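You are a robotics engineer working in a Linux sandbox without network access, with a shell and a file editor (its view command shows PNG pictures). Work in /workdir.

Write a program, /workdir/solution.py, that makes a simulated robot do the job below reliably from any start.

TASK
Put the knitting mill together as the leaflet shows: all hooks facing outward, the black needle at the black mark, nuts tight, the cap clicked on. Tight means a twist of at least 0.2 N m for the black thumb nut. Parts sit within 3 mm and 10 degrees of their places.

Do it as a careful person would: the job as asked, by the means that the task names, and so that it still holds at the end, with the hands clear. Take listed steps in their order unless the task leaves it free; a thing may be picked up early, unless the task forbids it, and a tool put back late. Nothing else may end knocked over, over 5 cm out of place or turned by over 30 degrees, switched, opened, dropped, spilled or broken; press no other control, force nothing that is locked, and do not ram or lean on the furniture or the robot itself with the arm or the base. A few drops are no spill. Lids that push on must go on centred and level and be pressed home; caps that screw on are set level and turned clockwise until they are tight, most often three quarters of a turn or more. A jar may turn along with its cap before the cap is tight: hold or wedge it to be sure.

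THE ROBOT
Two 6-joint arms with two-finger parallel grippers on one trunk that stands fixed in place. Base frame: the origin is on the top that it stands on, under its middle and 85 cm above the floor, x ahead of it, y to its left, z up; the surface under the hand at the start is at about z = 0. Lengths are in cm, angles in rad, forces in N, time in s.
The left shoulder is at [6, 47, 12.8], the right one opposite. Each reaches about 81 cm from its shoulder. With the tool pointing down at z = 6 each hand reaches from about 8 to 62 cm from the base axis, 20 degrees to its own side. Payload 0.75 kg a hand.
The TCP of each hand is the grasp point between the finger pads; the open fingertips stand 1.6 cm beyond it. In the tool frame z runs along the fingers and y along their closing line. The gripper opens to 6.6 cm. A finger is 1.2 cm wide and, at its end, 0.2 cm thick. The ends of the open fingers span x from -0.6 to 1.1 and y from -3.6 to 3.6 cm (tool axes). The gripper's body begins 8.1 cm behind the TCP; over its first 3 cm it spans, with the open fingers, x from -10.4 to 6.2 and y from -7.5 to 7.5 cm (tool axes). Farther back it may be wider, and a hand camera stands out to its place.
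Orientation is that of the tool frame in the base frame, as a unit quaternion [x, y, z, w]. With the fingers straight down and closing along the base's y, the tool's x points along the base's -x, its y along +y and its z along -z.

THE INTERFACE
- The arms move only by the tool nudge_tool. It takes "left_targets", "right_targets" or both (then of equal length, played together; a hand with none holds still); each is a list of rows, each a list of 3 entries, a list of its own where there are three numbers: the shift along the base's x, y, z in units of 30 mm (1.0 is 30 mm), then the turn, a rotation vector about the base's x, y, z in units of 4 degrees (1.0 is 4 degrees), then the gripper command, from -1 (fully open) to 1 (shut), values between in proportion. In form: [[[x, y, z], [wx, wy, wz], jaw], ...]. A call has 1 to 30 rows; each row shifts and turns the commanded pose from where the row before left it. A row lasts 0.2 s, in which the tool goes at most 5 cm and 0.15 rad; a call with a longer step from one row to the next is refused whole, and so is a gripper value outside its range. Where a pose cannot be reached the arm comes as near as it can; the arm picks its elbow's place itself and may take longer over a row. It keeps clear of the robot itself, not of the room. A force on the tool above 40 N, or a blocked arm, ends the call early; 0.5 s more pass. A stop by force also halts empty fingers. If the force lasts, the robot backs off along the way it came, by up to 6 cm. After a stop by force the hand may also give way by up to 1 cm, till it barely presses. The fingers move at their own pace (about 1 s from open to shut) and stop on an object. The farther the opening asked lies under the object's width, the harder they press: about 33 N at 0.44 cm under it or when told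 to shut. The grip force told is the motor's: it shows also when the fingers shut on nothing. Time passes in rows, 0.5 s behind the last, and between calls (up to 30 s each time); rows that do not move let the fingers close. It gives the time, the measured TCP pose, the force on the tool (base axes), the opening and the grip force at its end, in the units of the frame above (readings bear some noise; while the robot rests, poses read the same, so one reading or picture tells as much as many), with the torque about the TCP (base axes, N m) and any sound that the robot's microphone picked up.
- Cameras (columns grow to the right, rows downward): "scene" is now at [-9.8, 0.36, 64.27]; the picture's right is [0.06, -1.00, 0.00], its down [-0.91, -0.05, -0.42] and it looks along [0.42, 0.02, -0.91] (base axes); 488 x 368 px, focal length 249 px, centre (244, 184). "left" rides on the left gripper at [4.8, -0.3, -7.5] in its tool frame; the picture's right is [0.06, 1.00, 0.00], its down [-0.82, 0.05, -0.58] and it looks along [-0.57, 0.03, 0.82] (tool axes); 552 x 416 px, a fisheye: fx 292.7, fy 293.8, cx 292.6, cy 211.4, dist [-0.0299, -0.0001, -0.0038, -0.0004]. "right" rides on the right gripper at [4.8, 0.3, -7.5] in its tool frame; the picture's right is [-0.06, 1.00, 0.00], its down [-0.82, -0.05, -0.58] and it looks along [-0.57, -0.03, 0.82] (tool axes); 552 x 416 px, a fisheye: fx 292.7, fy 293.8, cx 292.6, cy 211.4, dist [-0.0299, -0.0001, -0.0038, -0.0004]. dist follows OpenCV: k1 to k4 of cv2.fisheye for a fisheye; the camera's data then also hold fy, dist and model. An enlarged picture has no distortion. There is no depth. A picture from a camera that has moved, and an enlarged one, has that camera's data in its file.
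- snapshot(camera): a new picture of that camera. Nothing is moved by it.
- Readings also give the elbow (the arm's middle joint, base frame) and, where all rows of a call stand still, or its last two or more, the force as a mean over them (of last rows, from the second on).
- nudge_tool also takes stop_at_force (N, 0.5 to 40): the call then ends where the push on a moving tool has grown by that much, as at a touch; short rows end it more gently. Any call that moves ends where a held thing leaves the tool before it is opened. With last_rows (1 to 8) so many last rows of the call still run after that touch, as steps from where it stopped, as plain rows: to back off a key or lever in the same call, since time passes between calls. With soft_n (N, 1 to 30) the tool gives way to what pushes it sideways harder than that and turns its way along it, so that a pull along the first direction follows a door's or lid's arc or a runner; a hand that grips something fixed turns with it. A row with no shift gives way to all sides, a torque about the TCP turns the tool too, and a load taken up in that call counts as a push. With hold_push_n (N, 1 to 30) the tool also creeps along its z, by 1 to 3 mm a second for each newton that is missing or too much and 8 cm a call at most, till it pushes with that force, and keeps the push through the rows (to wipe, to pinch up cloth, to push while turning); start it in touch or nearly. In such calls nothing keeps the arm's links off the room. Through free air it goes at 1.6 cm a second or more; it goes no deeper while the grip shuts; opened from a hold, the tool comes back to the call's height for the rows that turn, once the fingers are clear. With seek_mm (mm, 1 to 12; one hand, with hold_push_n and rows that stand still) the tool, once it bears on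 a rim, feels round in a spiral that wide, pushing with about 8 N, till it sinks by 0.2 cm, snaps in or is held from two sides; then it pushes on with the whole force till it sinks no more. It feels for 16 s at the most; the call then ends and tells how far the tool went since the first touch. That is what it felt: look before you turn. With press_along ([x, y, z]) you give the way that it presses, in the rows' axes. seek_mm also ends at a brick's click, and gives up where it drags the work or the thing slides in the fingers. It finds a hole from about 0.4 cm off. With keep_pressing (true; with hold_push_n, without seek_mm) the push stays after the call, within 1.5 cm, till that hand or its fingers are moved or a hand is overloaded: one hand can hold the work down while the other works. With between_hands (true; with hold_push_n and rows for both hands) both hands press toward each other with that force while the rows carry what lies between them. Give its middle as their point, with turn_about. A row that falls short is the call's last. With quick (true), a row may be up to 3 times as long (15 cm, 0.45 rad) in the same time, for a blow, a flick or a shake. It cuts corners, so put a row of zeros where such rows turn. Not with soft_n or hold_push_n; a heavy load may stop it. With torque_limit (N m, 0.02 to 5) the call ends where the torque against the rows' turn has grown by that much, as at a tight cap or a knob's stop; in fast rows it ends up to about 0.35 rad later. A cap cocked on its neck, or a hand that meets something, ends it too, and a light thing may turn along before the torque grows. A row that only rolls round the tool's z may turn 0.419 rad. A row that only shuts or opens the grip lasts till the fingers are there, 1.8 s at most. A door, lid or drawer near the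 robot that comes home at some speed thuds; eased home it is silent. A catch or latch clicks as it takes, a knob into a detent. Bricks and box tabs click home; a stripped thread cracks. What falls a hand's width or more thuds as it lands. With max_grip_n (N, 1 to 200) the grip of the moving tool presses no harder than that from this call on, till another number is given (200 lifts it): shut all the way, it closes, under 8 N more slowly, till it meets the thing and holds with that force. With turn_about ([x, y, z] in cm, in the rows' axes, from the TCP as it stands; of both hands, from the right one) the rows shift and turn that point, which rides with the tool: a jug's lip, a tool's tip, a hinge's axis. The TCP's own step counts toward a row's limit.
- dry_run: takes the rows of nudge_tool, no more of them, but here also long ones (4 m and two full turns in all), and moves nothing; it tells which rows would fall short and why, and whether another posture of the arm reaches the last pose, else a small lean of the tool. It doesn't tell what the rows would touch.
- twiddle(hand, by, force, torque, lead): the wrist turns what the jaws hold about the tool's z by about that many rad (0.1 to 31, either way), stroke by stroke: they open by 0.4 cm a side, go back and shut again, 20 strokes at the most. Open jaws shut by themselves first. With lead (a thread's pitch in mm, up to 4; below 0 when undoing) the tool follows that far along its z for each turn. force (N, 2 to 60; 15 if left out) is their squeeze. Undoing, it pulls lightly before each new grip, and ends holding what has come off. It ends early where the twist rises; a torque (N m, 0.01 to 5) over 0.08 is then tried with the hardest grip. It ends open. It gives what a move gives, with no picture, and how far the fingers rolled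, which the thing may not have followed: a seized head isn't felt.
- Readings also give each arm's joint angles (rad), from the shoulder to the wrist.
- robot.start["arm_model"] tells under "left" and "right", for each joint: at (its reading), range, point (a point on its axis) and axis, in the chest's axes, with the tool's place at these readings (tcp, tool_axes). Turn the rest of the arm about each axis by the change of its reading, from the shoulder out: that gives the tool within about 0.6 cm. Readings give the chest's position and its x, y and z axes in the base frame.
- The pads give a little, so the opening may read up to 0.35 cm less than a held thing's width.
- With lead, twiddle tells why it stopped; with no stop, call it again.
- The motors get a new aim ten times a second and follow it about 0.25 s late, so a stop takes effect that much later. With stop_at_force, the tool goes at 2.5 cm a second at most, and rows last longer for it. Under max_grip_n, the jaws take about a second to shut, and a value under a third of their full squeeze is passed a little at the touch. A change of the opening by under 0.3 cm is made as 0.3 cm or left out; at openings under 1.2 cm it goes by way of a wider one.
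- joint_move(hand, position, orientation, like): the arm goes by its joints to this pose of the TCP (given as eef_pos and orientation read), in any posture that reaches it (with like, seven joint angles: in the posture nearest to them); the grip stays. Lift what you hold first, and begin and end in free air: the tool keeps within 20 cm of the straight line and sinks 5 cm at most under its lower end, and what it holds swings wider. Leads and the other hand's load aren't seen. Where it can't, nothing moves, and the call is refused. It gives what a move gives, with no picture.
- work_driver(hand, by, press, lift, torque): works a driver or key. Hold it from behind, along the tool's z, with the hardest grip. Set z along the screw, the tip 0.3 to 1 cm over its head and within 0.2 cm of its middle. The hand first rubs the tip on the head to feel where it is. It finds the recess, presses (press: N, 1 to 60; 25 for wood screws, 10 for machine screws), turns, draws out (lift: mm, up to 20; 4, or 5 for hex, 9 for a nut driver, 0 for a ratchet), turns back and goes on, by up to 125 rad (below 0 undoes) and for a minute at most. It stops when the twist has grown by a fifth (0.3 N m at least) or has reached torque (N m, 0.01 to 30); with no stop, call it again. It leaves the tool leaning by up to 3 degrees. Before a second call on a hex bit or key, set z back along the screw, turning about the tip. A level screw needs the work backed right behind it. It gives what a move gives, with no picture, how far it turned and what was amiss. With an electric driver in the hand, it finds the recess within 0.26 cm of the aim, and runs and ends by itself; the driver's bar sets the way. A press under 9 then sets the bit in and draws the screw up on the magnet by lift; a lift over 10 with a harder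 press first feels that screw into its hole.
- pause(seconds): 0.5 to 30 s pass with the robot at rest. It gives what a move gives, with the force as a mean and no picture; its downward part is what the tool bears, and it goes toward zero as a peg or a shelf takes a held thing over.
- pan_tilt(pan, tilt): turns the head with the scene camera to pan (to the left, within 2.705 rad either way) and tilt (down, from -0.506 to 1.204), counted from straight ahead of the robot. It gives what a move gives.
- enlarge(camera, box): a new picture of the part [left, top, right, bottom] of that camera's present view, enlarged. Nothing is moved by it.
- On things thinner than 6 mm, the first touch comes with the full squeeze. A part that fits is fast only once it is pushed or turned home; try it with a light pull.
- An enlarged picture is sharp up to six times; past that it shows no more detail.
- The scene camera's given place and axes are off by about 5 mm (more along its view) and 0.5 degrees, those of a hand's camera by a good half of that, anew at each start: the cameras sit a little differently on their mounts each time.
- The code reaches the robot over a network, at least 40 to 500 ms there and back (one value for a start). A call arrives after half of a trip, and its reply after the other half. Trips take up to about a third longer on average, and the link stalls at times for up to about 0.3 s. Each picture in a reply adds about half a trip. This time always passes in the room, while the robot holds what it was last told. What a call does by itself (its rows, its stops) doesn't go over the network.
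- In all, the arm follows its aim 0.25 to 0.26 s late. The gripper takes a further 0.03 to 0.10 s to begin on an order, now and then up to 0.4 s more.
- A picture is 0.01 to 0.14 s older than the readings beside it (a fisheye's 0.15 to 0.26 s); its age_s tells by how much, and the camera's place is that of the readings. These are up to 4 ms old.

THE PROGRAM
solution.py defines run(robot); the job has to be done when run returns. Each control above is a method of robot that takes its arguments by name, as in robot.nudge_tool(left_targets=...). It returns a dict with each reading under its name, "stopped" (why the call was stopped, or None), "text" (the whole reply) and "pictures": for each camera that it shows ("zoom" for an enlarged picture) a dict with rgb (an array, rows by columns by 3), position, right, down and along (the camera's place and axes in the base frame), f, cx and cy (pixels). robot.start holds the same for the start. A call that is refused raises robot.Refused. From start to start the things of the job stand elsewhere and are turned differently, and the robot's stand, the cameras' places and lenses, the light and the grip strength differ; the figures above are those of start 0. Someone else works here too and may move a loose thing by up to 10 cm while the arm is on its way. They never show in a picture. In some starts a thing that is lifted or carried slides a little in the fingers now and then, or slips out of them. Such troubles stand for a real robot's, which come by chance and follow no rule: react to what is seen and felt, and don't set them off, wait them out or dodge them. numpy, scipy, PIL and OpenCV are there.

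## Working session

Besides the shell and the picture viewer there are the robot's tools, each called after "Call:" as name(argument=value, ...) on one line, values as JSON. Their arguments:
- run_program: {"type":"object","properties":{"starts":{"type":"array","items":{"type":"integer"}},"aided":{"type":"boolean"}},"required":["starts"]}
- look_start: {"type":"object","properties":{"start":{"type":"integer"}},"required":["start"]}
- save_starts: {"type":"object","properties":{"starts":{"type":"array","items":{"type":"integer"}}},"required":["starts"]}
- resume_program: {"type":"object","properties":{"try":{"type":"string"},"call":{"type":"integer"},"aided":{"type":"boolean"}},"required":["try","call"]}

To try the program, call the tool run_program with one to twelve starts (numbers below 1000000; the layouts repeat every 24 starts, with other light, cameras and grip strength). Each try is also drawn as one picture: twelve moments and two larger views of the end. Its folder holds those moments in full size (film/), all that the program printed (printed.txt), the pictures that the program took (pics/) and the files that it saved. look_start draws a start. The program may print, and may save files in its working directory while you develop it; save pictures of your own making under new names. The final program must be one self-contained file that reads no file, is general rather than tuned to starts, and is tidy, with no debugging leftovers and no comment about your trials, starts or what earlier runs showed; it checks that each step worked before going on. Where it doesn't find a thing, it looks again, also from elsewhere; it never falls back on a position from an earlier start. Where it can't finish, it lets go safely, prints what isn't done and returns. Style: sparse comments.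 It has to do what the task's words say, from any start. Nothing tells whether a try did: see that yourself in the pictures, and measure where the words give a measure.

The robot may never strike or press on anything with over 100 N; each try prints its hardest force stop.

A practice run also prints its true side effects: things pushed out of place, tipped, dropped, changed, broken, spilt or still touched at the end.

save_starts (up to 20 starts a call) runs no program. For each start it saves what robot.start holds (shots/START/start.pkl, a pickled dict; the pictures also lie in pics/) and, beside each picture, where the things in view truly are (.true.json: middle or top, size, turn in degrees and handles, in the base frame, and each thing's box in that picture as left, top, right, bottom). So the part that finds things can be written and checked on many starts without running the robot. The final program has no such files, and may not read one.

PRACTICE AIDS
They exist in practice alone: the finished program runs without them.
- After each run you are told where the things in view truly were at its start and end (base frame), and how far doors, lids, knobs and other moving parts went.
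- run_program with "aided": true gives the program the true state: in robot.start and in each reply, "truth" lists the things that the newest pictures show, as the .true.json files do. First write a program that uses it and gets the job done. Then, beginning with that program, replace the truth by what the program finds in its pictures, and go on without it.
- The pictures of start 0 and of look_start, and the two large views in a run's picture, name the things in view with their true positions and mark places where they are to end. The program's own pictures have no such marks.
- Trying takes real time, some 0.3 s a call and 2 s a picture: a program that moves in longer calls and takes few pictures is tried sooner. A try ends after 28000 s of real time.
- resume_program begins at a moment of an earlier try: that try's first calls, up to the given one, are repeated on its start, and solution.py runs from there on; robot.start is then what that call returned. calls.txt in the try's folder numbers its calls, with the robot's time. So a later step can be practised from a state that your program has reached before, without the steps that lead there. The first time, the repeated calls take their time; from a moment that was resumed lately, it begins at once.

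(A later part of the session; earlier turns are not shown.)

```bash
cd /workdir && cat src/c_kit.py src/d_arm.py
```

```text
# ---------------------------------------------------------------- the kit's shapes

def prism(outline, low, high):
    return np.array([[x, y, z] for z in (low, high) for x, y in outline])


def box(x, y, z):
    return np.array([[a, b, c] for a in x for b in y for c in z], float)


def disc(radius, low, high, sides=32, at=(0, 0)):
    return prism(radius * radial(np.arange(sides) * 2 * np.pi / sides)[:, :2] + at, low, high)


def rounded(x, y, radius):
    a = np.linspace(0, np.pi / 2, 6)
    return [(cx + sx * radius * (np.cos(t) - 1), cy + sy * radius * (np.sin(t) - 1))
            for cx, sx in zip(x, (-1, 1)) for cy, sy in zip(y, (-1, 1)) for t in a]


def hole(corners, colour="hole", traced=True, step=0.15):
    return Solid(corners, colour, step=step, traced=traced)


@functools.lru_cache(64)
def fingers(width):
    wedge = np.r_[box((-0.12, 0.88), (-0.02, 0.15), [1.5]), box((-1.9, 1.9), (0.49, 2.33), [-3.5])]
    root = np.r_[box((-1.9, 2.0), (0.49, 3.6), [-3.5]), box((-2.9, 3.7), (0.8, 4.0), [-6.3])]
    return [Solid((corners + Y * width / 2) * [1, side, 1], "black", step=step, traced=corners is wedge)
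            for corners, step in ((wedge, 0.12), (root, 9)) for side in (-1, 1)]


OPEN = 6.6
PALM = [Solid(box((-10.4, 6.2), (-7.5, 7.5), (-13, -8.1)), "black", step=9, traced=False),
        Solid(box((2.5, 7.0), (-2.5, 2.5), (-8.1, -7.0)), "black", step=9, traced=False)]


def station(radius, degrees, z):
    return pose(radius * radial(degrees * DEG) + z * Z, rot(Z * degrees * DEG))


BOARD, DECK, TOP = 0.9, 2.25, 7.1
SLOTS = [station(4.8, 30 * k, TOP) for k in range(12)]
MARKED = 6
MARK = box((-5.6, -5.4), (-0.15, 0.15), [TOP])
STUDS = [station(9.8, -60, 6.1), station(9.8, 120, 6.1)]
SHAFT = station(9.28, 230, 7.6)
SOCKET = station(8.8, 35, 4.5)
FRAME = pose([1.75, 9.93, 2.9])
MILL = [
    Solid(disc(5.78, DECK, TOP, 48), "white", step=0.2, holes=[
        hole(disc(3.7, DECK, TOP, 48), "white"),
        *(hole(put(T, box((-0.45, 0.45), (-0.35, 0.35), (-3, 0))), traced=k != MARKED, step=0.1)
          for k, T in enumerate(SLOTS))]),
    Solid(prism(rounded((-8.71, 8.71), (-12.13, 12.13), 1.96), 1.0, DECK), "pink", step=0.2),
    Solid(put(SOCKET, disc(1.18, -2.3, 0)), "pink", [hole(put(SOCKET, box((-0.55, 0.55), (-0.55, 0.55), (-2, 0))))]),
    *(Solid(put(T, disc(0.28, -3.8, -0.1, 8)), "steel", traced=False) for T in (*STUDS, SHAFT)),
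    *(Solid(box(x, (-0.35, 0.35), (TOP - 0.5, TOP + 0.02)), "black", traced=False) for x in ((-5.85, -5.3), (-4.3, -3.68))),
]
DRUM_TOP = np.concatenate([disc(radius, TOP, TOP, 48)[:48] for radius in (3.7, 4.2, 4.7, 5.2)])
STUD_END = [Solid(np.r_[disc(0.3, -0.9, -0.08, 24), disc(0.22, -0.08, 0, 24)], "steel", step=0.04)]
SHAFT_END = [Solid(np.r_[disc(0.4, -1, -0.15, 24), disc(0.25, -0.15, 0, 24)], "steel", step=0.04)]
FRAME_BARS = [Solid(box((-1.35, 1.35), (-1.95, 1.95), (-0.65, 0)), "pink", step=0.1,
                    holes=[hole(box((-1.1, 1.1), (-1.7, 1.7), (-0.65, 0)), step=0.1)])]
SOCKET_TOP = [Solid(disc(1.18, -1, 0), "pink", [hole(box((-0.55, 0.55), (-0.55, 0.55), (-2, 0)), step=0.04)])]


def needle(colour):
    profiles = ([(-0.4, 0.3), (0.4, 0.3), (0.4, 5), (0, 5.6), (-0.4, 5.6)],
                [(-0.4, 5.6), (0, 5.6), (0, 6.62), (-0.4, 6.62)],
                [(-0.4, 6.62), (0.9, 6.62), (0.6, 7.1), (-0.1, 7.1)],
                [(0.55, 6.62), (0.9, 6.62), (0.9, 5.93), (0.7, 5.93)])
    pieces = [prism(p, -0.3, 0.3)[:, [0, 2, 1]] for p in profiles]
    pieces[0] = np.r_[pieces[0], box((-0.25, 0.25), (-0.15, 0.15), [0])]
    return [Solid(corners, colour, step=0.06) for corners in pieces]


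def ring(colour, outer, height):
    return Solid(disc(outer, 0, height, 48), colour, [hole(disc(5.9, 0, height, 48), colour)])


LUG = [(6.5, -1.27), (10.27, -1.27), (11.1, -0.54), (11.1, 0.54), (10.27, 1.27), (6.5, 1.27)]
GEAR_RING = [ring("yellow", 6.88, 1.4)]
CLAMP_RING = [ring("teal", 6.9, 1)] + [
    Solid(prism(LUG, 0, 1) * [s, 1, 1], "teal", [hole(disc(0.39, 0, 1, 16, (9.8 * s, 0)), step=0.06)]) for s in (-1, 1)]
NUT = [Solid(disc(1.34, 0.45, 1.5, 12), "black", [hole(disc(0.34, 0.5, 1.5, 16), step=0.05)], step=0.06),
       Solid(disc(0.6, 0, 0.45, 8), "black", traced=False)]
BLUE_NEEDLE, BLACK_NEEDLE = needle("blue"), needle("black")
RACK_HOLES = np.arange(-9, 9.1, 3.6)
RACK = [Solid(box((-1.3, 1.3), (-10.4, 10.4), (0, 2)), "wood", step=0.1,
              holes=[hole(box((-0.45, 0.45), (y - 0.35, y + 0.35), (0.1, 2)), step=0.1) for y in RACK_HOLES])]
BLOCK = [Solid(box((-1.3, 1.3), (-1.3, 1.3), (0, 2)), "wood", step=0.1)]
WHEEL = [Solid(np.r_[disc(2.7, 3.47, 4.37), disc(2.62, 4.37, 4.45)], "white",
               [hole(disc(0.46, 3.47, 4.45, 16), step=0.06)], step=0.1),
         Solid(disc(2.15, 0, 1.3), "white", step=0.1), Solid(disc(0.9, 1.3, 3.47, 12), "white", traced=False),
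         Solid(np.r_[disc(0.55, 4.45, 6.37, 16, (2.1, 0)), disc(0.38, 6.37, 6.57, 16, (2.1, 0))], "pink", step=0.08)]
CAP = [Solid(np.r_[disc(0.85, 0, 1.2, 24), disc(0.5, 1.2, 1.5, 24)], "red", step=0.05)]
COUNTER = [Solid(box((-1.6, 1.6), (-1, 1), (0, 2.2)), "orange", step=0.08),
           Solid(box((-1.15, 1.15), (-0.6, 0.6), (2.1, 2.21)), "label", traced=False)]
GUIDE = [Solid(corners, "green", step=0.07) for corners in (
    np.r_[box((-0.5, 0.5), (-0.5, 0.5), (0.3, 8.5)), box((-0.35, 0.35), (-0.35, 0.35), [0])],
    box((0.5, 2.07), (-0.45, 0.45), (7.7, 8.5)), disc(0.63, 7.7, 8.5, 24, (2.07, 0)))]


class Grasp:
    """The hand's pose in a part's frame: the pads meet at centre, and the fingertips go deep beyond it.

    A grasp with play meets the faces askew, so that the part may stay that much wider in it.
    """

    def __init__(self, centre, width, yaw, deep, pitch=0, spare=1.4, pad=0.38, cost=0.0, play=0.0, roll=0):
        self.centre, self.width, self.play = np.array(centre, float), width, play
        self.opening = min(OPEN, width + play + spare)
        self.T = pose(centre, rot(X * roll * DEG)) @ hand_pose(0 * Z, yaw, pitch) @ pose([-pad, 0, deep - 1.5])
        self.cost = cost + 0.5 * (1.4 - spare)


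class Part:
    """A kind of loose part: its looks, how it may be held and how it may lie.

    It looks the same after a turn by period degrees, and fits its hole again after a turn by key degrees.
    """

    def __init__(self, name, shape, colours, period, grasps, lying=(), key=360):
        self.name, self.shape, self.colours, self.period, self.grasps = name, shape, colours.split(), period, grasps
        self.corners = np.concatenate([s.corners for s in shape])
        self.middle = (self.corners.min(0) + self.corners.max(0)) / 2
        self.radius = np.linalg.norm(self.corners - self.middle, axis=1).max()
        self.turns, self.keys = ([spin(a * DEG) for a in range(0, 360, step)] for step in (period or 20, key))
        rolls = [pose(R=rot(w * 90 * DEG)) for w in (0 * Z, *lying)]
        self.rests = [raised(T, BOARD - put(T, self.corners)[:, 2].min()) for T in rolls]

    def yaws(self, T):
        """The degrees of turn about the upright within which the part at that pose looks different."""
        return self.period if abs(T[2, 2]) > 0.9 else 360


def side_grasps(heights, width, thickness):
    """Grasps across a lying bar, leaning so that it can be stood up afterwards."""
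    return [Grasp((0, 0, z), width, yaw, (thickness / 2 - short - 0.5 * np.sin(lean * DEG)) / np.cos(lean * DEG),
                  side * (90 - lean), spare, cost=0.1 * i + 0.02 * abs(lean - 40) + 6 * (short - 0.08))
            for i, z in enumerate(heights) for yaw in (90, -90) for side in (1, -1)
            for lean in (0, 20, 30, 40, 50) for spare, short in ((1.4, 0.08), (0.8, 0.08), (0.8, 0.3), (0.45, 0.2))]


NEEDLE_GRASPS = [Grasp((0.08, 0, 5.9), 0.6, 180, 0.6), Grasp((-0.1, 0, 5.9), 0.6, 0, 0.6, cost=1.5),
                 *side_grasps((4.4,), 0.8, 0.7)]
YELLOW = Part("yellow gear ring", GEAR_RING, "yellow", 0, [Grasp((6.45, 0, 1.05), 1.05, yaw, 0.3) for yaw in (90, -90)])
TEAL = Part("teal clamp ring", CLAMP_RING, "teal", 180,
            [Grasp((8, 0, 0.55), 2.54, 180, 0.35), Grasp((8.2, 0, 0.55), 2.54, 0, 0.35, cost=1.5)])
THUMB_NUT = Part("black thumb nut", NUT, "black", 30,
                 [Grasp((0, 0, 1.0), 2.65, 15, 0.55, spare=spare, pad=0) for spare in (1.4, 0.8)])
BLACK = Part("black needle", BLACK_NEEDLE, "black", 360, NEEDLE_GRASPS, (X, -X), 180)
BLUE = Part("blue needle", BLUE_NEEDLE, "blue", 360, NEEDLE_GRASPS, (X, -X), 180)
CRANK = Part("white crank wheel", WHEEL, "white pink", 360,
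             [Grasp((0, 0, 3.92), 5.4, yaw, 0.4, pad=0.3, cost=0.3 * (1 - np.cos(yaw * DEG)) * (abs(yaw) > 120))
              for yaw in range(-180, 180, 15)])
RED = Part("red cap", CAP, "red", 0,
           [Grasp((0, 0, 0.7), 1.7, 90, 0.4, pitch, spare, 0.3, cost=1.5 * (pitch != 0))
            for pitch in (0, -40, 40, -50, 50, -90, 90) for spare in (1.4, 0.8)], (X, -X))
PRESS = Grasp((0, 0, 1.5), 0, 0, 0).T  # the shut fingertips on the cap
ORANGE = Part("orange row counter", COUNTER, "orange", 180,
              [Grasp((0, 0, 1.55), width, yaw, 0.45, pitch, cost=0.02 * abs(pitch) + 0.1 * width)
               for yaw, width in ((0, 2.0), (90, 3.2)) for pitch in range(-45, 46, 15)]
              + [Grasp((0, 0, 1.55), width, yaw + side * skew, 0.45, -30, cost=2 + 0.05 * skew, play=0.03 * skew)
                 for yaw, width, skew in ((0, 2.0, 15), (0, 2.0, 30), (90, 3.2, 15)) for side in (1, -1)])
GREEN = Part("green yarn guide", GUIDE, "green", 360,
             [Grasp((0, 0, 7.4), 1.0, yaw, 0.6, pitch, cost=0.02 * abs(pitch) + 0.5 * (yaw == 180))
              for yaw, pitch in ((0, 0), (0, 15), (0, -12), (180, 15), (180, 30))]
             + [Grasp((2.0, 0, 8.1), 0.8, yaw, 0.45, cost=0.5, roll=roll) for yaw in (0, 180) for roll in (90, -90)]
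             + side_grasps((4.8, 5.6, 4.0), 1.0, 1.0), (X, -X), 90)


class Seat:
    """Where a part ends, in the mill's frame.

    The part first touches at entry above that and is let go at release. The hand's
    camera sees the landmark, a (shape, pose) pair, with the part held at lookout above the entry.
    """

    def __init__(self, part, T, entry, release=0.0, landmark=None, lookout=1.3, cost=0.0):
        self.part, self.T, self.entry, self.release, self.cost = part, T, entry, release, cost
        self.landmark, self.lookout = landmark, lookout


SEATS = [
    Seat(YELLOW, pose([0, 0, DECK]), TOP - DECK, TOP - DECK - 0.6),
    Seat(TEAL, station(0, 120, 3.9), TOP - 3.9),
    *(Seat(THUMB_NUT, at_height(T, 4.9), 1.15, 0.55, (STUD_END, T), 4.2) for T in STUDS),
    Seat(BLACK, at_height(SLOTS[MARKED], 4.6), 2.5, lookout=5.0),
    *(Seat(BLUE, at_height(T, 4.6), 2.5, lookout=3.3) for T in SLOTS[MARKED + 1:] + SLOTS[:MARKED]),
    Seat(CRANK, pose(at_height(SHAFT, DECK)[:3, 3], rot(-Z * 90 * DEG)), 7.6 - DECK),
    Seat(RED, at_height(SHAFT, 6.7), 0.9, 0.3, (SHAFT_END, SHAFT), 3.2),
    Seat(ORANGE, at_height(FRAME, DECK) @ spin(90 * DEG), 2.9 - DECK, 0.0, (FRAME_BARS, FRAME), 3.5),
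    Seat(GREEN, at_height(SOCKET, 2.5) @ spin(np.pi), 2.0, 0.0, (SOCKET_TOP, SOCKET), 3.5),
]


# ---------------------------------------------------------------- the arms

FRICTION = np.array([2.5, 14, 4, 3, 3.5, 3]) * 1e-3  # rad by which a moving joint trails its command
GIVE = np.array([1, 4, 1, 0, 0, 0]) * 1e-3  # rad by which it trails for each N m
USUAL_LOAD = np.array([0, 5, 3, 0, 0, 0])


class Arm:
    """One arm, moved in true poses.

    It learns two things as it works: how far the joints, the shoulder and the
    camera truly lie from their readings, and how far the joints trail their commands.
    """

    def __init__(self, robot, side, sounds):
        self.robot, self.side, self.sounds = robot, side, sounds
        start = robot.start
        model = start["arm_model"][side]
        chest = np.subtract(start[side + "_eef_pos"], model["tcp"])
        self.joints = [i for i, axis in enumerate(model["axis"]) if any(axis)]
        self.axes = unit(np.array(model["axis"])[self.joints])
        self.points = np.array(model["point"])[self.joints] + chest
        self.zero = np.array(model["at"])[self.joints]
        self.limits = np.array(model["range"])[self.joints] + [0.04, -0.04]
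        self.limits[[2, 4], 0] = 0.42, 0.25  # clear of the stretched elbow and the straight wrist
        self.tip = pose(model["tcp"] + chest, Rotation.from_matrix(np.transpose(model["tool_axes"])).as_matrix())
        self.sign, self.spin = np.sign(self.points[0, 1]), np.sign(self.axes[5] @ self.tip[:3, 2])
        self.note(start)
        self.whole, self.gain = View(start["pictures"][side]), np.ones(3)
        self.lens = inv(self.tip) @ self.whole.T
        self.jaw, self.drag = OPEN, [0.05]  # drag: the torques read while the wrist turned freely
        # joint offsets, give under load, shoulder's place, camera's shift and turn
        self.errors = np.zeros(21)
        self.error_prior = np.diag(np.r_[np.full(6, 3 * DEG), np.array([1, 1, 2, 8, 4, 1]) * 1e-3,
                                         0.8, 0.8, 0.25, np.full(3, 0.3), np.full(3, 0.4 * DEG)] ** -2.0)
        self.sightings = []
        # command's offset, sag under load, friction, friction under load, local rest
        self.lag = np.r_[np.zeros(12), FRICTION, np.zeros(12)]
        self.lag_cov = np.diag(np.r_[np.zeros(6), np.array([0, 1.5, 3, 6, 6, 0]) * 1e-3, FRICTION / 2,
                                     np.array([0, 1.5, 1.5, 0, 0, 0]) * 1e-3, np.full(6, 3e-3)] ** 2)
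        self.anchor()

    def note(self, reply):
        """Takes the joint angles that agree best with all of the rounded readings."""
        self.reply, self.width = reply, reply[self.side + "_grip_width"]
        self.sounds += re.findall("snap|pop", str(reply.get("heard")))
        told = pose(reply[self.side + "_eef_pos"], Rotation.from_quat(reply[self.side + "_orientation"]).as_matrix())
        q = (np.array(reply[self.side + "_joint angles"])[self.joints] / DEG).round(1) * DEG
        T, J, _ = self.chain(q)
        info = spread(0.015, 0.05)
        self.q = q + np.linalg.solve(J.T @ info @ J + np.eye(6) / (0.03 * DEG) ** 2, J.T @ info @ gap(T, told))

    def anchor(self, doubt=1.0):
        """Starts the record of the command anew, after a call that has moved it on its own."""
        self.command, self.aim = self.chain(self.q)[0], self.q
        self.lag[:6] = self.lag_cov[:6] = self.lag_cov[:, :6] = 0
        self.lag_cov[:6, :6] = np.linalg.inv(spread(0.6 * doubt, 0.7 * doubt))
        LAGLOG.append((self.side, "anchor", self.q, self.reply["text"][-300:]))  #D

    def chain(self, q):
        """The tool's pose, its Jacobian and a rough gravity torque at each joint."""
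        T, axes, points = np.eye(4), [], []
        for axis, point, angle in zip(self.axes, self.points, q - self.zero):
            axes.append(T[:3, :3] @ axis)
            points.append(put(T, point))
            R = rot(axis * angle)
            T = T @ pose(point - R @ point, R)
        T, axes, points = T @ self.tip, np.array(axes), np.array(points)
        mass = np.array([0, 0, 0.7, 0.6, 0.3, 0.8])
        lever = np.array([mass[j:] @ (points[j:] - points[j]) for j in range(6)])
        load = (np.cross(lever, -0.1 * Z) * axes).sum(1)
        return T, np.r_[np.cross(axes, T[:3, 3] - points).T, axes.T], load

    def solve(self, T, q):
        for _ in range(40):
            now, J, _ = self.chain(q)
            step = np.linalg.lstsq(J, gap(now, T), rcond=None)[0]
            q = q + step / max(1, abs(step).max() / 0.4)
            if abs(step).max() < 1e-4:
                return q
        return None

    def bent(self, q):
        return q + self.errors[:6] + self.errors[6:12] * (self.chain(q)[2] - USUAL_LOAD)

    def true(self, q=None):
        return moved(self.chain(self.bent(self.q if q is None else q))[0], self.errors[12:15])

    def mount(self):
        return moved(self.lens, self.errors[15:])

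    def angles(self, T, near=None):
        """The readings at which the tool truly is at T, or None if that is out of reach."""
        if near is None:
            across = T[:2, 3] - self.points[0, :2]
            waist = heading(across) * self.axes[0, 2]
            near = np.array([waist, 0, 1.5, 0, 1.6, 0])
            turned = self.chain(near)[0]
            near[5] = heading(turned[:3, :3].T @ T[:3, 0]) * (self.chain(near)[1][3:, 5] @ turned[:3, 2])
        goal = self.solve(moved(T, -self.errors[12:15]), near)
        if goal is None:
            return None
        q = 2 * goal - self.bent(goal)
        q = wrap(q + goal - self.bent(q))
        return q if (q > self.limits[:, 0]).all() and (q < self.limits[:, 1]).all() else None

    def reaches(self, *poses):
        return all(self.angles(T) is not None for T in poses)

    def aloft(self, T, z):
        """The pose at that height, leaning outward as far as the wrist needs it to."""
        T = at_height(T, z)
        axis = unit(np.cross(T[:3, 3] - self.points[0], Z))
        for lean in range(0, 50, 5):
            leaning = moved(T, np.r_[0, 0, 0, axis * lean * DEG])
            if self.reaches(leaning):
                return leaning
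        return None

    def meets_robot(self, *targets):
        """Whether the robot itself is in the way to the last target, or within 1 cm of it."""
        qs, inward = self.path(targets, 3), unit((self.points[0] - targets[-1][:3, 3]) * [1, 1, 0])
        qs = [qs[i] for i in np.linspace(0, len(qs) - 1, 16).round().astype(int)[1:]]
        poses = [self.command] + [self.chain(q + self.trail(q, np.zeros(6)) @ self.lag)[0] for q in qs]
        rows = [self.row(gap(a, b)) for a, b in zip(poses, poses[1:])] + [self.row(np.r_[inward, 0, 0, 0])]
        return "fall short" in self.robot.dry_run(**{self.side + "_targets": rows})["text"]

    def trail(self, q, way):
        T, J, load = self.chain(q)
        offset = np.linalg.inv(J)
        return np.c_[offset[:, :3], offset[:, 3:] @ T[:3, :3], np.diag(load), np.diag(way),
                     np.diag(way * (abs(load) - 5)), np.eye(6)]

    def path(self, targets, speed):
        qs, T0 = [self.q], self.true()
        for T1 in targets:
            q0, q1 = qs[-1], self.angles(T1)
            if q1 is None:
                raise Trouble(f"the {self.side} hand cannot reach {T1[:3, 3].round(1)}")
            turn = abs(q1 - q0)
            count = int(max(norm(gap(T0, T1)[:3]) / speed, (turn[5] + turn[0]) / 0.1 if turn[5] > 0.3 else 0,
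                            norm(gap(T0, T1)[3:]) / 0.1, turn[:5].max() / 0.13)) + 1
            for s in np.arange(1, count + 1) / count:
                blend = q0 + s * (q1 - q0)
                T = pose(T0[:3, 3] + s * (T1[:3, 3] - T0[:3, 3]), self.true(blend)[:3, :3])
                q = self.angles(T, blend)
                qs.append(blend if q is None else q)
            T0 = T1
        return qs

    def row(self, d=np.zeros(6)):
        return [(d[:3] / 3).tolist(), (d[3:] / (4 * DEG)).tolist(), float(np.clip(1 - 2 * self.jaw / OPEN, -1, 1))]

    def send(self, rows, **options):
        for i in range(0, len(rows), 30):
            try:
                self.note(self.robot.nudge_tool(**{self.side + "_targets": rows[i:i + 30]}, **options))
            except self.robot.Refused as refusal:
                self.anchor()
                raise Trouble(f"a move was refused: {refusal}") from refusal
            self.reply.get("heard") and say("   HEARD", self.reply["heard"])  #D
            if self.reply["stopped"] or "as far as" in self.reply["text"]:
                self.anchor(0.3 if "now the measured" in self.reply["text"] else 1)
                return False
        return True

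    def go(self, *targets, speed=3.0, free=True, still=1, push=0.0):
        """Moves along straight lines, pushing down with push N; tells whether the call ran through."""
        qs = self.path(targets, speed)
        centre = self.trail(self.q, np.zeros(6)) @ self.lag
        band = self.trail(self.q, np.ones(6)) @ self.lag - centre
        way = np.clip((self.aim - self.q - centre) / np.maximum(band, 1e-3), -1, 1)
        rows, edge, driven = [], self.q, np.zeros(6, bool)
        for q in qs[1:]:
            going = abs(q - edge) > 5e-4
            way, edge, driven = np.where(going, np.sign(q - edge), way), np.where(going, q, edge), driven | going
            self.aim = q + self.trail(q, way) @ self.lag - GIVE * self.chain(q)[1][2] * push / 100
            T = self.chain(self.aim)[0]
            d = gap(self.command, T)
            parts = int(max(norm(d[:3]) / 4.9, norm(d[3:]) / 0.148)) + 1
            rows += [self.row(d / parts)] * parts
            self.command = T
        before = self.q
        LAGLOG.append((self.side, self.q, qs, self.aim, way, driven, free))  #D
        if not self.send(rows + [self.row()] * still):
            return False
        LAGLOG[-1] += (self.q,)  #D
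        if free:
            self.learn_lag(self.trail(self.q, way)[driven], (self.aim - self.q)[driven], norm(self.q[:5] - before[:5]))
        return True

    def fly(self, *targets):
        if not self.go(*targets, still=3):
            raise Trouble(f"the {self.side} arm was stopped on its way: {self.reply['stopped']}")

    def learn_lag(self, H, seen, travel):
        self.lag_cov[24:, 24:] += np.eye(6) * (0.5e-3 ** 2 + 4e-3 ** 2 * min(travel, 1))
        gain = self.lag_cov @ H.T @ np.linalg.inv(H @ self.lag_cov @ H.T + np.eye(len(H)) * 1.6e-3 ** 2)
        self.lag = self.lag + gain @ (seen - H @ self.lag)
        self.lag_cov = self.lag_cov - gain @ H @ self.lag_cov

    def sink(self, T, start, within, points=((0, 0, 1.2),), tries=5):
        """Comes down to T from start above it, correcting until the tool's points are in line."""
        for height in [start] + [0.0] * tries:
            sunk = min(0.0, self.true()[2, 3] - 0.05 - T[2, 3] - height)
            if not self.go(raised(T, height + max(sunk, -0.2 - height)), speed=1.0, still=2):
                raise Trouble(f"the {self.side} hand met something on its way down")
            miss = put(self.true(), points) - put(T, points)
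            say("    sink", height, (miss * 10).round(1).tolist(), rel(T, self.true())[3:])  #D
            if height == 0 and np.linalg.norm(miss[:, :2], axis=1).max() < within and abs(miss[:, 2].mean()) < 0.25:
                return True
        return False

    def ease(self):
        """Takes the command back to where friction alone holds the arm."""
        self.aim = self.q + self.trail(self.q, np.zeros(6)) @ self.lag
        T = self.chain(self.aim)[0]
        d, self.command = gap(self.command, T), T
        self.send([self.row(d / 2)] * 2)

    def roll(self, angle, step=0.4, still=0, **options):
        """Turns the last joint alone, clockwise as seen from the wrist; tells whether the call ran through."""
        count = int(abs(angle) / step) + 1
        axis = self.command[:3, :3] @ rot(-self.lag[3:6]) @ Z
        d = np.r_[0, 0, 0, axis * angle / count]
        self.command = moved(self.command, d * count)
        self.aim = self.aim + np.eye(6)[5] * angle * self.spin
        return self.send([self.row(d)] * count + [self.row()] * still, **options)

    def grip(self, width, force=None):
        self.jaw = width
        self.send([self.row()], **({} if force is None else {"max_grip_n": force}))
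        return self.width

    def look(self, around=None, zoom=4.0):
        """A picture from the hand's camera, enlarged about some points if they leave room for that."""
        self.whole.T = self.true() @ self.mount()
        box = None if around is None else self.whole.box(around, zoom)
        if box is None or box[2] - box[0] > 0.75 * self.whole.size[0]:
            view = View(self.robot.snapshot(camera=self.side)["pictures"][self.side], self.gain)
        else:
            view = View(self.robot.enlarge(camera=self.side, box=box)["pictures"]["zoom"], self.gain)
        view.q, view.fingers = self.q, fingers(self.width)
        return self.place(view)

    def place(self, view):
        view.tool = self.true(view.q)
        view.T = view.tool @ self.mount()
        view.hands = [(view.fingers, view.tool)]
        return view

    def see_fingers(self, *views):
        """Learns from the fingers' outline where the camera sits on the hand."""
        view = views[0]
        for v in views:
            v.hands = []
        fit = Fit(views, view.fingers, view.tool, spread(0.4, 0.4), reaches=(24, 16, 9, 5, 3, 2))
        if fit.share > 0.35:
            turn = np.kron(np.eye(2), view.tool[:3, :3])
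            cov = np.linalg.inv(turn.T @ fit.info @ turn + spread(5, 20)) + np.linalg.inv(spread(0.03, 0.2))
            self.sightings.append((None, inv(view.T) @ fit.T, np.linalg.inv(cov), np.eye(4)))
            self.refit()
        for v in views:
            self.place(v)
        return fit

    def calibrate(self, view, fit, mill):
        """Takes in where a picture showed the mill."""
        lever = np.eye(6)
        lever[:3, 3:] = np.cross(np.eye(3), fit.T[:3, 3] - view.T[:3, 3]).T
        cov = np.linalg.inv(fit.info + spread(5, 20)) + lever @ np.linalg.inv(spread(0.02, 0.06)) @ lever.T
        self.sightings.append((view.q, inv(view.T) @ fit.T, np.linalg.inv(cov), mill))
        self.refit()
        self.place(view)

    def refit(self):
        for _ in range(3):
            H, pull = self.error_prior.copy(), -self.error_prior @ self.errors
            for q, seen, info, place in self.sightings:
                tool, J = np.eye(4), np.zeros((6, 15))
                if q is not None:
                    tool, joints = self.true(q), self.chain(self.bent(q))[1]
                eye = tool @ self.mount()
                there, R = eye @ seen, tool[:3, :3]
                if q is not None:
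                    joints[:3] += np.cross(joints[3:].T, there[:3, 3] - tool[:3, 3]).T
                    J = np.c_[joints, joints * (self.chain(q)[2] - USUAL_LOAD), np.eye(6, 3)]
                J = np.c_[J, np.r_[R, 0 * R], np.r_[np.cross(R.T, there[:3, 3] - eye[:3, 3]).T, R]]
                miss = gap(there, place)
                info = info / (1 + miss @ info @ miss / 30)
                H, pull = H + J.T @ info @ J, pull + J.T @ info @ miss
            self.errors = self.errors + np.linalg.solve(H, pull)
```

```bash
cd /workdir && cat src/e_find.py src/f_bench.py
```

```text
# ---------------------------------------------------------------- finding things

def blobs(mask, least):
    labels, count = ndimage.label(mask)
    found = [np.argwhere(labels[s] == i + 1)[:, ::-1] + (s[1].start, s[0].start)
             for i, s in enumerate(ndimage.find_objects(labels))]
    return sorted((b for b in found if len(b) >= least), key=len, reverse=True)


def circle(P):
    fit = np.linalg.lstsq(np.c_[2 * P[:, :2], np.ones(len(P))], (P[:, :2] ** 2).sum(1), rcond=None)[0]
    return fit[:2], float(np.sqrt(abs(fit[2] + fit[:2] @ fit[:2])))


def spot_drum(view, yaw):
    """The mill's pose from the slots in a view, turned by less than 15 degrees from yaw."""
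    light = cv2.GaussianBlur(view.rgb.min(2), (0, 0), 0.7)
    top = SLOTS[0][2, 3]
    best = []
    for level in np.percentile(light, 98.5) * np.array([0.85, 0.75, 0.65]):
        white = (light > level) & (likeness("white", view.rgb) > 0.2)
        for ring in blobs(white, 400)[:5]:
            mask = np.zeros_like(white)
            mask[ring[:, 1], ring[:, 0]] = True
            spots = []
            for b in blobs(ndimage.binary_fill_holes(mask) & ~mask, 6):
                size = np.ptp(view.on_plane(b, top), axis=0).max()
                if 0.3 < size < 1.4 and light[b[:, 1], b[:, 0]].mean() < 0.8 * level:
                    spots.append(b.mean(0))
            while len(spots) > max(5, len(best)):
                P = view.on_plane(np.array(spots), top)
                middle, radius = circle(P)
                off = abs(np.linalg.norm(P[:, :2] - middle, axis=1) - radius)
                if off.max() < 0.25 and 4 < radius < 5.7:
                    best = spots
                    break
                spots.pop(off.argmax())
    if not best:
        return None
    P = view.on_plane(np.array(best), top)
    middle = circle(P)[0]
    angles = np.arctan2(*(P[:, :2] - middle).T[::-1]) - yaw
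    twist = np.angle(np.exp(12j * angles).sum()) / 12
    slots = np.array([SLOTS[k % 12][:3, 3] for k in np.round((angles - twist) / (30 * DEG)).astype(int)])
    guess = pose([*middle, 0], rot(Z * (yaw + twist)))
    prior = np.linalg.cholesky(spread(2, 5)).T * 0.3
    d = least_squares(lambda d: np.r_[(view.project(put(moved(guess, d), slots)) - best).ravel(), prior @ d],
                      np.zeros(6), loss="soft_l1", f_scale=0.3).x
    return moved(guess, d)


class Patch:
    """A square of a view, thinned out, on which poses of a part are tried."""

    def __init__(self, view, part, middle, others):
        half = 1.25 * part.radius * view.scale(middle)
        steps = np.linspace(-half, half, 64)
        uv = (view.project(middle) + np.stack(np.meshgrid(steps, steps), -1)).reshape(-1, 2)
        self.view, self.part, self.uv = view, part, uv[view.shows(uv, 0)]
        self.eye, self.rays = view.T[:3, 3], view.rays(self.uv)
        self.behind, known = cast(view.hands + list(others), self.eye, self.rays)
        x, y = self.uv.round().astype(int).T
        self.open = {colour: np.where(known == "hole", "black", known) != colour for colour in part.colours}
        self.seen = {colour: view.mask(colour)[y, x] * self.open[colour] for colour in part.colours}

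    def drawn(self, T):
        depth, colours = cast([(self.part.shape, T)], self.eye, self.rays)
        return {c: (colours == c) & (depth < self.behind) & self.open[c] for c in self.seen}

    def overlap(self, T):
        drawn = self.drawn(T)
        shared = sum(self.seen[c] @ drawn[c] for c in drawn)
        return shared / (sum(self.seen[c].sum() + drawn[c].sum() for c in drawn) - shared + 1)

    def cover(self, T):
        drawn = self.drawn(T)
        return sum(self.seen[c] @ drawn[c] for c in drawn) / (sum(d.sum() for d in drawn.values()) + 1)

    def rated(self, T, floor, uv):
        """The overlap and pose of the part, turned as T, when it rests at that height and shows about uv."""
        T = raised(T, floor - put(T, self.part.corners)[:, 2].min())
        middle = put(T, self.part.middle)
        goal = self.view.on_plane(uv, middle[2])
        T = moved(T, goal - middle)
        for _ in range(2):
            drawn = self.drawn(T)[self.part.colours[0]]
            if drawn.any():
                T = moved(T, goal - self.view.on_plane(self.uv[drawn].mean(0), middle[2]))
        return self.overlap(T), T


def candidates(view, part, others, least=0.2, leans=(15, 30)):
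    """Rough poses, the likeliest first, from blobs of the part's colour and size within the work area."""
    found, places, mask = [], [], view.mask(part.colours[0])
    for blob in blobs(ndimage.binary_closing(mask > 0.5, iterations=2), 5)[:40] + blobs(mask > 0.7, 8)[:20]:
        blob = blob[::len(blob) // 600 + 1]
        depth, known = cast(view.hands + others, view.T[:3, 3], view.rays(blob))
        under = np.maximum(view.T[2, 3] + view.rays(blob)[:, 2] * depth, BOARD)
        new = np.where(known == "hole", "black", known) != part.colours[0]
        if new.sum() < 4:
            continue
        blob, floor = blob[new], np.percentile(under[new], 30)
        P = view.on_plane(blob, floor + 1)
        (x, y), radius = cv2.minEnclosingCircle(P[:, :2].astype(np.float32))
        if (not (0.3 < radius / part.radius < 1.7 and -8 < x < 55 and abs(y) < 55)
                or any(np.hypot(x - u, y - v) < 0.7 * r for u, v, r in places)):
            continue
        places.append((x, y, radius))
        patch, uv = Patch(view, part, np.array([x, y, floor + 1]), others), blob.mean(0)
        tried = [(*patch.rated(spin(yaw * DEG) @ rest, floor, uv), (way, yaw // 90))
                 for way, rest in enumerate(part.rests) for yaw in np.arange(0, part.yaws(rest) or 1, 12)]
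        score, flat, _ = max(tried, key=lambda t: t[0])
        if score < 0.55 and part.radius > 3:
            tried += [(*patch.rated(pose(R=rot(radial(way * DEG) * lean * DEG)) @ flat, floor, uv), "leaning")
                      for lean in leans for way in range(0, 360, 30)]
        tried.sort(key=lambda t: -t[0])
        rivals = [T for i, (score, T, kind) in enumerate(tried)
                  if i < 3 or (score > 0.8 * tried[0][0] and all(t[2] != kind for t in tried[:i]))]
        found.append((tried[0][0], rivals))
    return [poses for score, poses in sorted(found, key=lambda f: -f[0]) if score > least]


def best_fit(views, part, starts, prior, others, guess=None):
    """The fit, from any of the starts, that agrees best with the edges and colours; it gets a score."""
    middle = put(starts[0], part.middle)
    patch = Patch(views[0], part, middle, others)
    reach = np.clip(0.25 * views[0].scale(middle), 4, 12)
    fits = [Fit(views, part.shape, T if guess is None else guess, prior, others,
                (1.5 * reach, reach, 0.5 * reach + 1, 2.5, 2), T) for T in starts]
    for fit in fits:
        fit.score, fit.cover = 0.6 * patch.overlap(fit.T) + 0.4 * min(1, fit.share / 0.75), patch.cover(fit.T)
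    return max(fits, key=lambda fit: fit.score)


GRID = np.arange(-55, 55, 0.25)


def from_above(view, z):
    """Points of a level plane and their colours."""
    ground = np.stack(np.meshgrid(GRID, GRID, [z], indexing="ij"), -1)[:, :, 0]
    return ground, view.sample(view.project(ground))


def spot_board(view, mill):
    """The grey board that the mill stands on."""
    ground, rgb = from_above(view, BOARD)
    ground = ground[::2, ::2]
    grey = (rgb[..., 0] < 1.15 * rgb[..., 2])[::2, ::2] & (likeness("teal", rgb[::2, ::2]) < 0.5)
    eye = view.T[:3, 3]
    hidden = np.isfinite(cast([(MILL, mill)], eye, unit(ground.reshape(-1, 3) - eye))[0]).reshape(grey.shape)
    labels = ndimage.label(ndimage.binary_opening(grey & ~ndimage.binary_dilation(hidden), iterations=2))[0]
    near = labels[ndimage.binary_dilation(hidden, iterations=5)]
    P = put(inv(mill), ground[np.isin(labels, near[near > 0]) | (hidden & (near.max() == 0))])
    low, high = np.percentile(P, (0.2, 99.8), axis=0) + [[-0.6], [0.6]]
    return [Solid(box((low[0], high[0]), (low[1], high[1]), (0, BOARD)), "board", step=0.3, traced=False)]


def spot_holders(view, board, mill):
    """Rough poses of the wooden racks on the board, and of the wooden block with its dark hole."""
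    ground, rgb = from_above(view, BOARD + 2)
    wood, light = likeness("wood", rgb), rgb.max(2)
    local = put(inv(mill), ground)
    free = (board[0].inset(local) > 1) & (MILL[1].inset(local) < -1)
    best, turn = np.zeros(wood.shape), np.zeros(wood.shape)
    u, v = np.meshgrid(*[np.arange(-42, 43) * 0.25] * 2, indexing="ij")
    for angle in np.arange(-90, 90, 3) * DEG:
        across, along = u * np.cos(angle) + v * np.sin(angle), v * np.cos(angle) - u * np.sin(angle)
        kernels = ((abs(across - at) < half) & (abs(along) < 10.4) for at, half in ((0, 1.2), (-2.6, 0.6), (2.6, 0.6)))
        bar, left, right = (cv2.filter2D(wood, -1, k / k.sum()) for k in kernels)
        score = (bar - np.maximum(left, right)) * free
        turn[score > best] = angle
        best = np.maximum(best, score)
    racks = []
    while best.max() > 0.3 and len(racks) < 3:
        at = np.unravel_index(best.argmax(), best.shape)
        racks.append(pose(ground[at] - 2 * Z, rot(Z * turn[at])))
        free &= (abs(put(inv(racks[-1]), ground))[..., :2] > [4, 19]).any(-1)
        best *= free
    rim = np.pad(np.zeros((7, 7)), 1, constant_values=1 / 32)
    score = free * cv2.filter2D(wood, -1, rim) * (1 - cv2.blur(light, (3, 3)) / cv2.filter2D(light + 0.01, -1, rim))
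    return racks, pose(ground.reshape(-1, 3)[score.argmax()] - 2 * Z, mill[:3, :3]) if score.max() > 0.2 else None


def read_rack(view, guess):
    """A rack's exact pose with the needles that stand in it."""

    def shanks(T, heights):
        points = box((-0.2, 0.2), (-0.1, 0.1), heights)
        rgb = np.array([view.sample(view.project(put(T, points + Y * at))[None]).mean((0, 1))
                        for y in RACK_HOLES for at in (y, y - 1.8 * np.sign(y))])
        red, _, blue = (rgb[::2] / np.median(rgb[rgb[:, 0] >= np.median(rgb[:, 0])], axis=0)).T
        return np.maximum(blue - red, 1 - red), blue

    def needles(T):
        away = spin(np.pi * (T[0, 0] > 0))
        return [(BLUE if blue > 0.75 else BLACK, T @ pose([0, y, 0]) @ away)
                for y, contrast, blue in zip(RACK_HOLES, *shanks(T, (3.8, 4.2, 4.6))) if contrast > 0.3]

    rack = max((guess @ pose([x, y, 0]) for x in (0, -0.3, 0.3) for y in np.arange(-1.8, 1.8, 0.1)),
               key=lambda T: shanks(T, (2.0, 2.3))[0].sum())
    shape = RACK + [Solid(put(inv(rack) @ T, box((-0.4, 0.4), (-0.3, 0.3), (2, 5))), part.colours[0], step=0.08)
                    for part, T in needles(rack)]
    fit = Fit([view], shape, rack, spread([0.5, 0.5, 0.03], [0.1, 0.1, 2]), reaches=(7, 4, 2.5, 2))
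    return fit, needles(fit.T)


# ---------------------------------------------------------------- the bench

class Piece:
    """A part on the bench; its holder is a rack, the mill or an arm."""

    def __init__(self, part, T, holder=None):
        self.part, self.T, self.holder = part, T, holder
        self.seat, self.sits, self.home, self.turned = None, False, False, 0.0

    @property
    def middle(self):
        return put(self.T, self.part.middle)


class Bench:
    """The robot with what it knows of the things before it."""

    def __init__(self, robot):
        self.robot, self.sounds = robot, []
        self.arms = Arm(robot, "left", self.sounds), Arm(robot, "right", self.sounds)
        self.mill, self.head_error, self.wide, self.board = None, np.eye(4), None, None
        self.holders, self.pieces, self.tried, self.parked, self.gain = [], [], [], set(), np.ones(3)

    def things(self, but=None, mill=True):
        return ([(MILL, self.mill)] * mill + self.holders
                + [(piece.part.shape, piece.T) for piece in self.pieces if piece is not but])

    def obstacles(self, but=None):
        edges = [put(T, s.edges[:, 0]) for shape, T in self.things(but) + [self.board] for s in shape]
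        return np.concatenate(edges + [put(self.mill, DRUM_TOP)])

    def ground(self, P):
        (board,), T = self.board
        return np.where(MILL[1].inset(put(inv(self.mill), P)) > 0, DECK, BOARD * (board.inset(put(inv(T), P)) > 0))

    def scene(self, around=None, zoom=3.0):
        if around is None:
            view = self.wide = View(self.robot.snapshot(camera="scene")["pictures"]["scene"], self.gain)
        else:
            view = View(self.robot.enlarge(camera="scene", box=self.wide.box(around, zoom))["pictures"]["zoom"], self.gain)
        view.T = self.head_error @ view.T
        keep(view, "scene")  #D
        return view

    def balance(self, view):
        """The gains that give the board its usual colour in a view."""
        P = np.array([(x, y, BOARD) for x in np.arange(-9, 8, 0.5) for y in np.arange(-22, 22, 0.5)])
        P = put(self.mill, P[MILL[1].inset(P) < -1.5])
        rgb = view.sample(view.project(P[view.clear(P, self.things())])[None])[0]
        rgb = rgb[(np.ptp(rgb, axis=1) < 0.25 * rgb.max(1)) & (rgb.max(1) < 0.97)]
        return GREY / np.median(rgb / rgb[:, 1:2], axis=0) if len(rgb) > 50 else np.ones(3)

    def park(self, *arms):
        for arm in arms:
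            if arm not in self.parked:
                up = arm.aloft(arm.true(), max(arm.true()[2, 3], 19))
                arm.fly(*[up] * (up is not None), hand_pose([26, 32 * arm.sign, 26]))
                self.parked.add(arm)

    def route(self, arm, start, end, load=None, but=None):
        """Poses that lead over everything between two poses, with load as points in the tool's frame."""
        P = self.obstacles(but)
        run = end[:2, 3] - start[:2, 3]
        share = np.clip((P[:, :2] - start[:2, 3]) @ run / (run @ run + 1e-6), 0, 1)
        aside = np.linalg.norm(P[:, :2] - start[:2, 3] - share[:, None] * run, axis=1)
        body = np.concatenate([s.corners for s in fingers(OPEN) + PALM] + [load] * (load is not None))
        top = P[aside < 15, 2].max(initial=BOARD) + 1.5
        ways = [arm.aloft(T, max(T[2, 3], top - (body @ T[2, :3]).min())) for T in (start, end)]
        if any(T is None for T in ways):
            raise Trouble(f"the {arm.side} hand cannot rise high enough")
        return ways + [end]

    def travel(self, arm, end, load=None, but=None):
        self.park(*(other for other in self.arms if other is not arm))
        self.parked.discard(arm)
        arm.fly(*self.route(arm, arm.true(), end, load, but))

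    def bases(self):
        """Rough poses of the pink base in a new picture from the head."""
        wide = self.scene()
        for blob in blobs(ndimage.binary_closing(wide.mask("pink") > 0.5, iterations=2), 300)[:3]:
            (x, y), sides, angle = cv2.minAreaRect(wide.on_plane(blob, DECK)[:, :2].astype(np.float32))
            if 14 < min(sides) < 22 and 20 < max(sides) < 30:
                yield pose([x, y, 0], rot(Z * (angle + 90 * (sides[0] > sides[1])) * DEG))

    def find_mill(self):
        for arm in self.arms:
            up = arm.aloft(arm.true(), min(arm.true()[2, 3] + 7, 39))
            arm.fly(up, arm.aloft(hand_pose([33, 30 * arm.sign, 0]), min(up[2, 3], 37)))
            self.park(arm)
        for pan, down in ((0, 1.15), (0, 0.95), (0.6, 1.1), (-0.6, 1.1)):
            self.robot.pan_tilt(pan=pan, tilt=down)
            for base in self.bases():
                view = self.scene(put(base, 4 * Z), 3.2)
                guess = spot_drum(view, heading(base[:3, 0]))
                if guess is None:
                    continue
                guess = min((guess, guess @ spin(np.pi)), key=lambda T: view.sample(view.project(put(T, MARK))[None]).mean())
                fit = Fit([view], MILL, guess, spread(1.5, 0.7), reaches=(6, 4, 2.5, 2))
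                if fit.share > 0.3:
                    self.mill = level(fit.T)
                    self.head_error = self.mill @ inv(fit.T)
                    self.wide.T = self.head_error @ self.wide.T
                    self.gain = self.balance(self.wide)
                    self.scene()
                    return
        raise Trouble("the mill's base is not to be seen")

    def track_mill(self):
        """Follows the mill, with all that sits on it, if it has shifted."""
        self.park(*self.arms)
        riders, back = [piece for piece in self.pieces if piece.holder is MILL], inv(self.mill)
        for base in [self.mill, *self.bases()]:
            base = base @ spin(np.pi * (base[:3, 0] @ self.mill[:3, 0] < 0))
            fit = Fit([self.scene(put(base, 4 * Z), 3.2)], MILL, base, spread([0.5, 0.5, 0.01], [0.02, 0.02, 2]),
                      [(piece.part.shape, base @ back @ piece.T) for piece in riders], (9, 6, 4, 2.5, 2))
            say("  track %.2f" % fit.share, rel(self.mill, fit.T))  #D
            if fit.share > 0.3:
                self.mill = level(fit.T)
                for piece in riders:
                    piece.T = self.mill @ back @ piece.T
                return
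        raise Trouble("the mill's base is not to be seen")

    def review(self):
        """Forgets the pieces that the head's camera no longer shows on the mill."""
        view = self.scene(put(self.mill, 5 * Z), 3.5)
        for piece in [piece for piece in self.pieces if piece.holder is MILL]:
            fit = best_fit([view], piece.part, [piece.T], spread(0.12, 1.5), self.things(piece))
            say("  review", piece.part.name, "%.2f %.2f" % (fit.cover, fit.score), wrel(piece.T, fit.T))  #D
            if fit.cover < (0.25 if "black" in piece.part.colours else 0.05):
                self.pieces.remove(piece)

    def missing(self, part):
        return sum(seat.part is part for seat in SEATS) - sum(piece.part is part for piece in self.pieces)

    def survey(self):
        """Notes the board, its holders and every loose part that the head's camera shows."""
        self.board = spot_board(self.wide, self.mill), self.mill
        racks, block = spot_holders(self.wide, self.board[0], self.mill)
        self.holders = [(BLOCK, block)] * (block is not None)
        self.pieces = [piece for piece in self.pieces if piece.holder is MILL]
        for guess in racks:
            fit, needles = read_rack(self.scene(put(guess, 3 * Z), 4), guess)
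            say("  rack %.2f" % fit.share, fit.T[:2, 3], "".join(p.name[2] for p, _ in needles))  #D
            if fit.share > 0.12:
                self.holders.append((RACK, fit.T))
                self.pieces += [Piece(part, T, RACK) for part, T in needles]
        for part in (YELLOW, TEAL, CRANK, RED, ORANGE, GREEN, THUMB_NUT, BLACK, BLUE):
            if self.missing(part) > 0:
                self.spot(self.wide, self.scene, part, self.missing(part))
        for p in self.pieces: p.holder is None and say(p.part.name, rel(self.mill @ pose([-24, 0, 0]), p.T))  #D

    def search(self, part):
        """Looks for a part more closely, and then from the hands."""
        self.park(*self.arms)
        for x, y in itertools.product((24, 4, 42), (0, 22, -22, 42, -42)):
            if self.spot(self.scene([x, y, BOARD], 3.5), self.scene, part, 1):
                return True
        for arm, (x, y, yaw) in itertools.product(self.arms, ((26, 20, -90), (18, 6, -45), (36, 6, -135), (12, 22, -90))):
            self.travel(arm, hand_pose([x, y * arm.sign, 19], yaw * arm.sign))
            if self.spot(arm.look(), arm.look, part, 1):
                return True
        return False

    def spot(self, view, enlarge, part, wanted):
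        """Adds the pieces of a kind that a view shows, each checked in an enlargement."""
        found = 0
        for rough in candidates(view, part, self.things(), 0.05, ())[:wanted + 4]:
            middle = put(rough[0], part.middle)
            close = enlarge(middle, np.clip(110 / part.radius / view.scale(middle), 1.4, 6))
            for starts in candidates(close, part, self.things())[:2]:
                fit = self.fit_loose(close, part, starts, self.things())
                say("  spot", part.name, "%.2f" % fit.score, put(fit.T, part.middle))  #D
                if fit.score > 0.62 and found < wanted and close.shows(close.project(put(fit.T, part.corners))).mean() > 0.7:
                    self.pieces.append(Piece(part, self.set_down(close, part, fit.T, self.things(), 25).T))
                    found += 1
            if found == wanted:
                break
        return found

    def fit_loose(self, view, part, starts, others, shift=1.0):
        def prior(T):
            return spread([shift, shift, 0.5], [3, 3, 10 if part.yaws(T) else 0.1], pivot=T[:3, :3] @ part.middle)

        return max((best_fit([view], part, [T], prior(T), others) for T in starts), key=lambda fit: fit.score)

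    def set_down(self, view, part, T, others, doubt):
        """Fits a part again as one that lies flat, if it lies on one level and leans by less than doubt degrees."""
        P = put(T, part.corners)
        levels = self.ground(P[P[:, 2] < P[:, 2].min() + 0.45 + 0.1 * part.radius])
        rest = max(part.rests, key=lambda rest: rest[2, :3] @ T[2, :3])
        free = self.fit_loose(view, part, [T], others, 0.3)
        corners, ray = put(free.T, part.corners), put(free.T, part.middle) - view.T[:3, 3]
        free.T = moved(free.T, ray / ray[2] * max(0, np.percentile(self.ground(corners) - corners[:, 2], 90)))
        if abs(levels - np.median(levels)).mean() > 0.1 or rest[2, :3] @ T[2, :3] < np.cos(doubt * DEG):
            return free
        flat = spin(heading(T[:3, 0]) - heading(rest[:3, 0])) @ raised(rest, np.median(levels) - BOARD)
        middle = view.on_plane(view.project(put(T, part.middle)), put(flat, part.middle)[2])
        flat = moved(flat, middle - put(flat, part.middle))
        prior = spread([0.5, 0.5, 0.05], [0.7, 0.7, 5 if part.yaws(flat) else 0.1], pivot=flat[:3, :3] @ part.middle)
        fit = best_fit([view], part, [flat], prior, others)
        return fit if fit.score > free.score - 0.07 else free

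    def see_mill(self, arm, *views, rough=False, learn=True):
        """Sharpens the arm's calibration on the mill in its views; gives the mill's pose as they show it."""
        guess = spot_drum(views[0], heading(self.mill[:3, 0])) if rough else self.mill
        if guess is None:
            return None
        others = self.things(mill=False)
        fit = Fit(views, MILL, guess, spread(1, 3) if rough else spread(0.4, 1.5), others,
                  (4, 2.5, 2) if rough else (9, 6, 4, 2.5, 2))
        say("   mill %.2f n %d" % (fit.share, fit.count), rel(self.mill, fit.T))  #D
        if fit.count < 80 or fit.share < 0.25:
            return None
        if not learn:
            return fit.T
        before = views[0].T
        arm.calibrate(views[0], fit, self.mill)
        for view in views:
            arm.place(view)
        return Fit(views, MILL, self.mill, spread(0.08, 0.15), others, (2.5, 2), views[0].T @ inv(before) @ fit.T).T

    def calibrate(self, arm):
        s, gains = arm.sign, []
        self.parked.discard(arm)
        stands = [((0, 7, 21), -90, 0), ((-2, 4, 18), 0, 0), ((3, 4, 17), -160, 0), ((0, 6, 15), -90, -10),
                  ((-4, 2, 14), 40, 10), ((-10, 22, 16), -60, 20), ((-12, 12, 16), -40, 15)]
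        for (x, y, z), yaw, lean in stands:
            arm.fly(hand_pose(self.mill[:3, 3] + [x, s * y, z], s * yaw, lean))
            view = arm.look()
            if len(gains) < 2:
                arm.see_fingers(view)
            if self.see_mill(arm, view, rough=len(gains) < 3) is not None:
                gains.append(self.balance(view))
            keep(view, "calib", arm)  #D
        self.park(arm)
        if len(gains) < 4:
            raise Trouble(f"the {arm.side} camera does not show the mill well enough")
        arm.gain = arm.gain * np.median(gains, axis=0)
        say("  gain", arm.gain, self.gain)  #D
```

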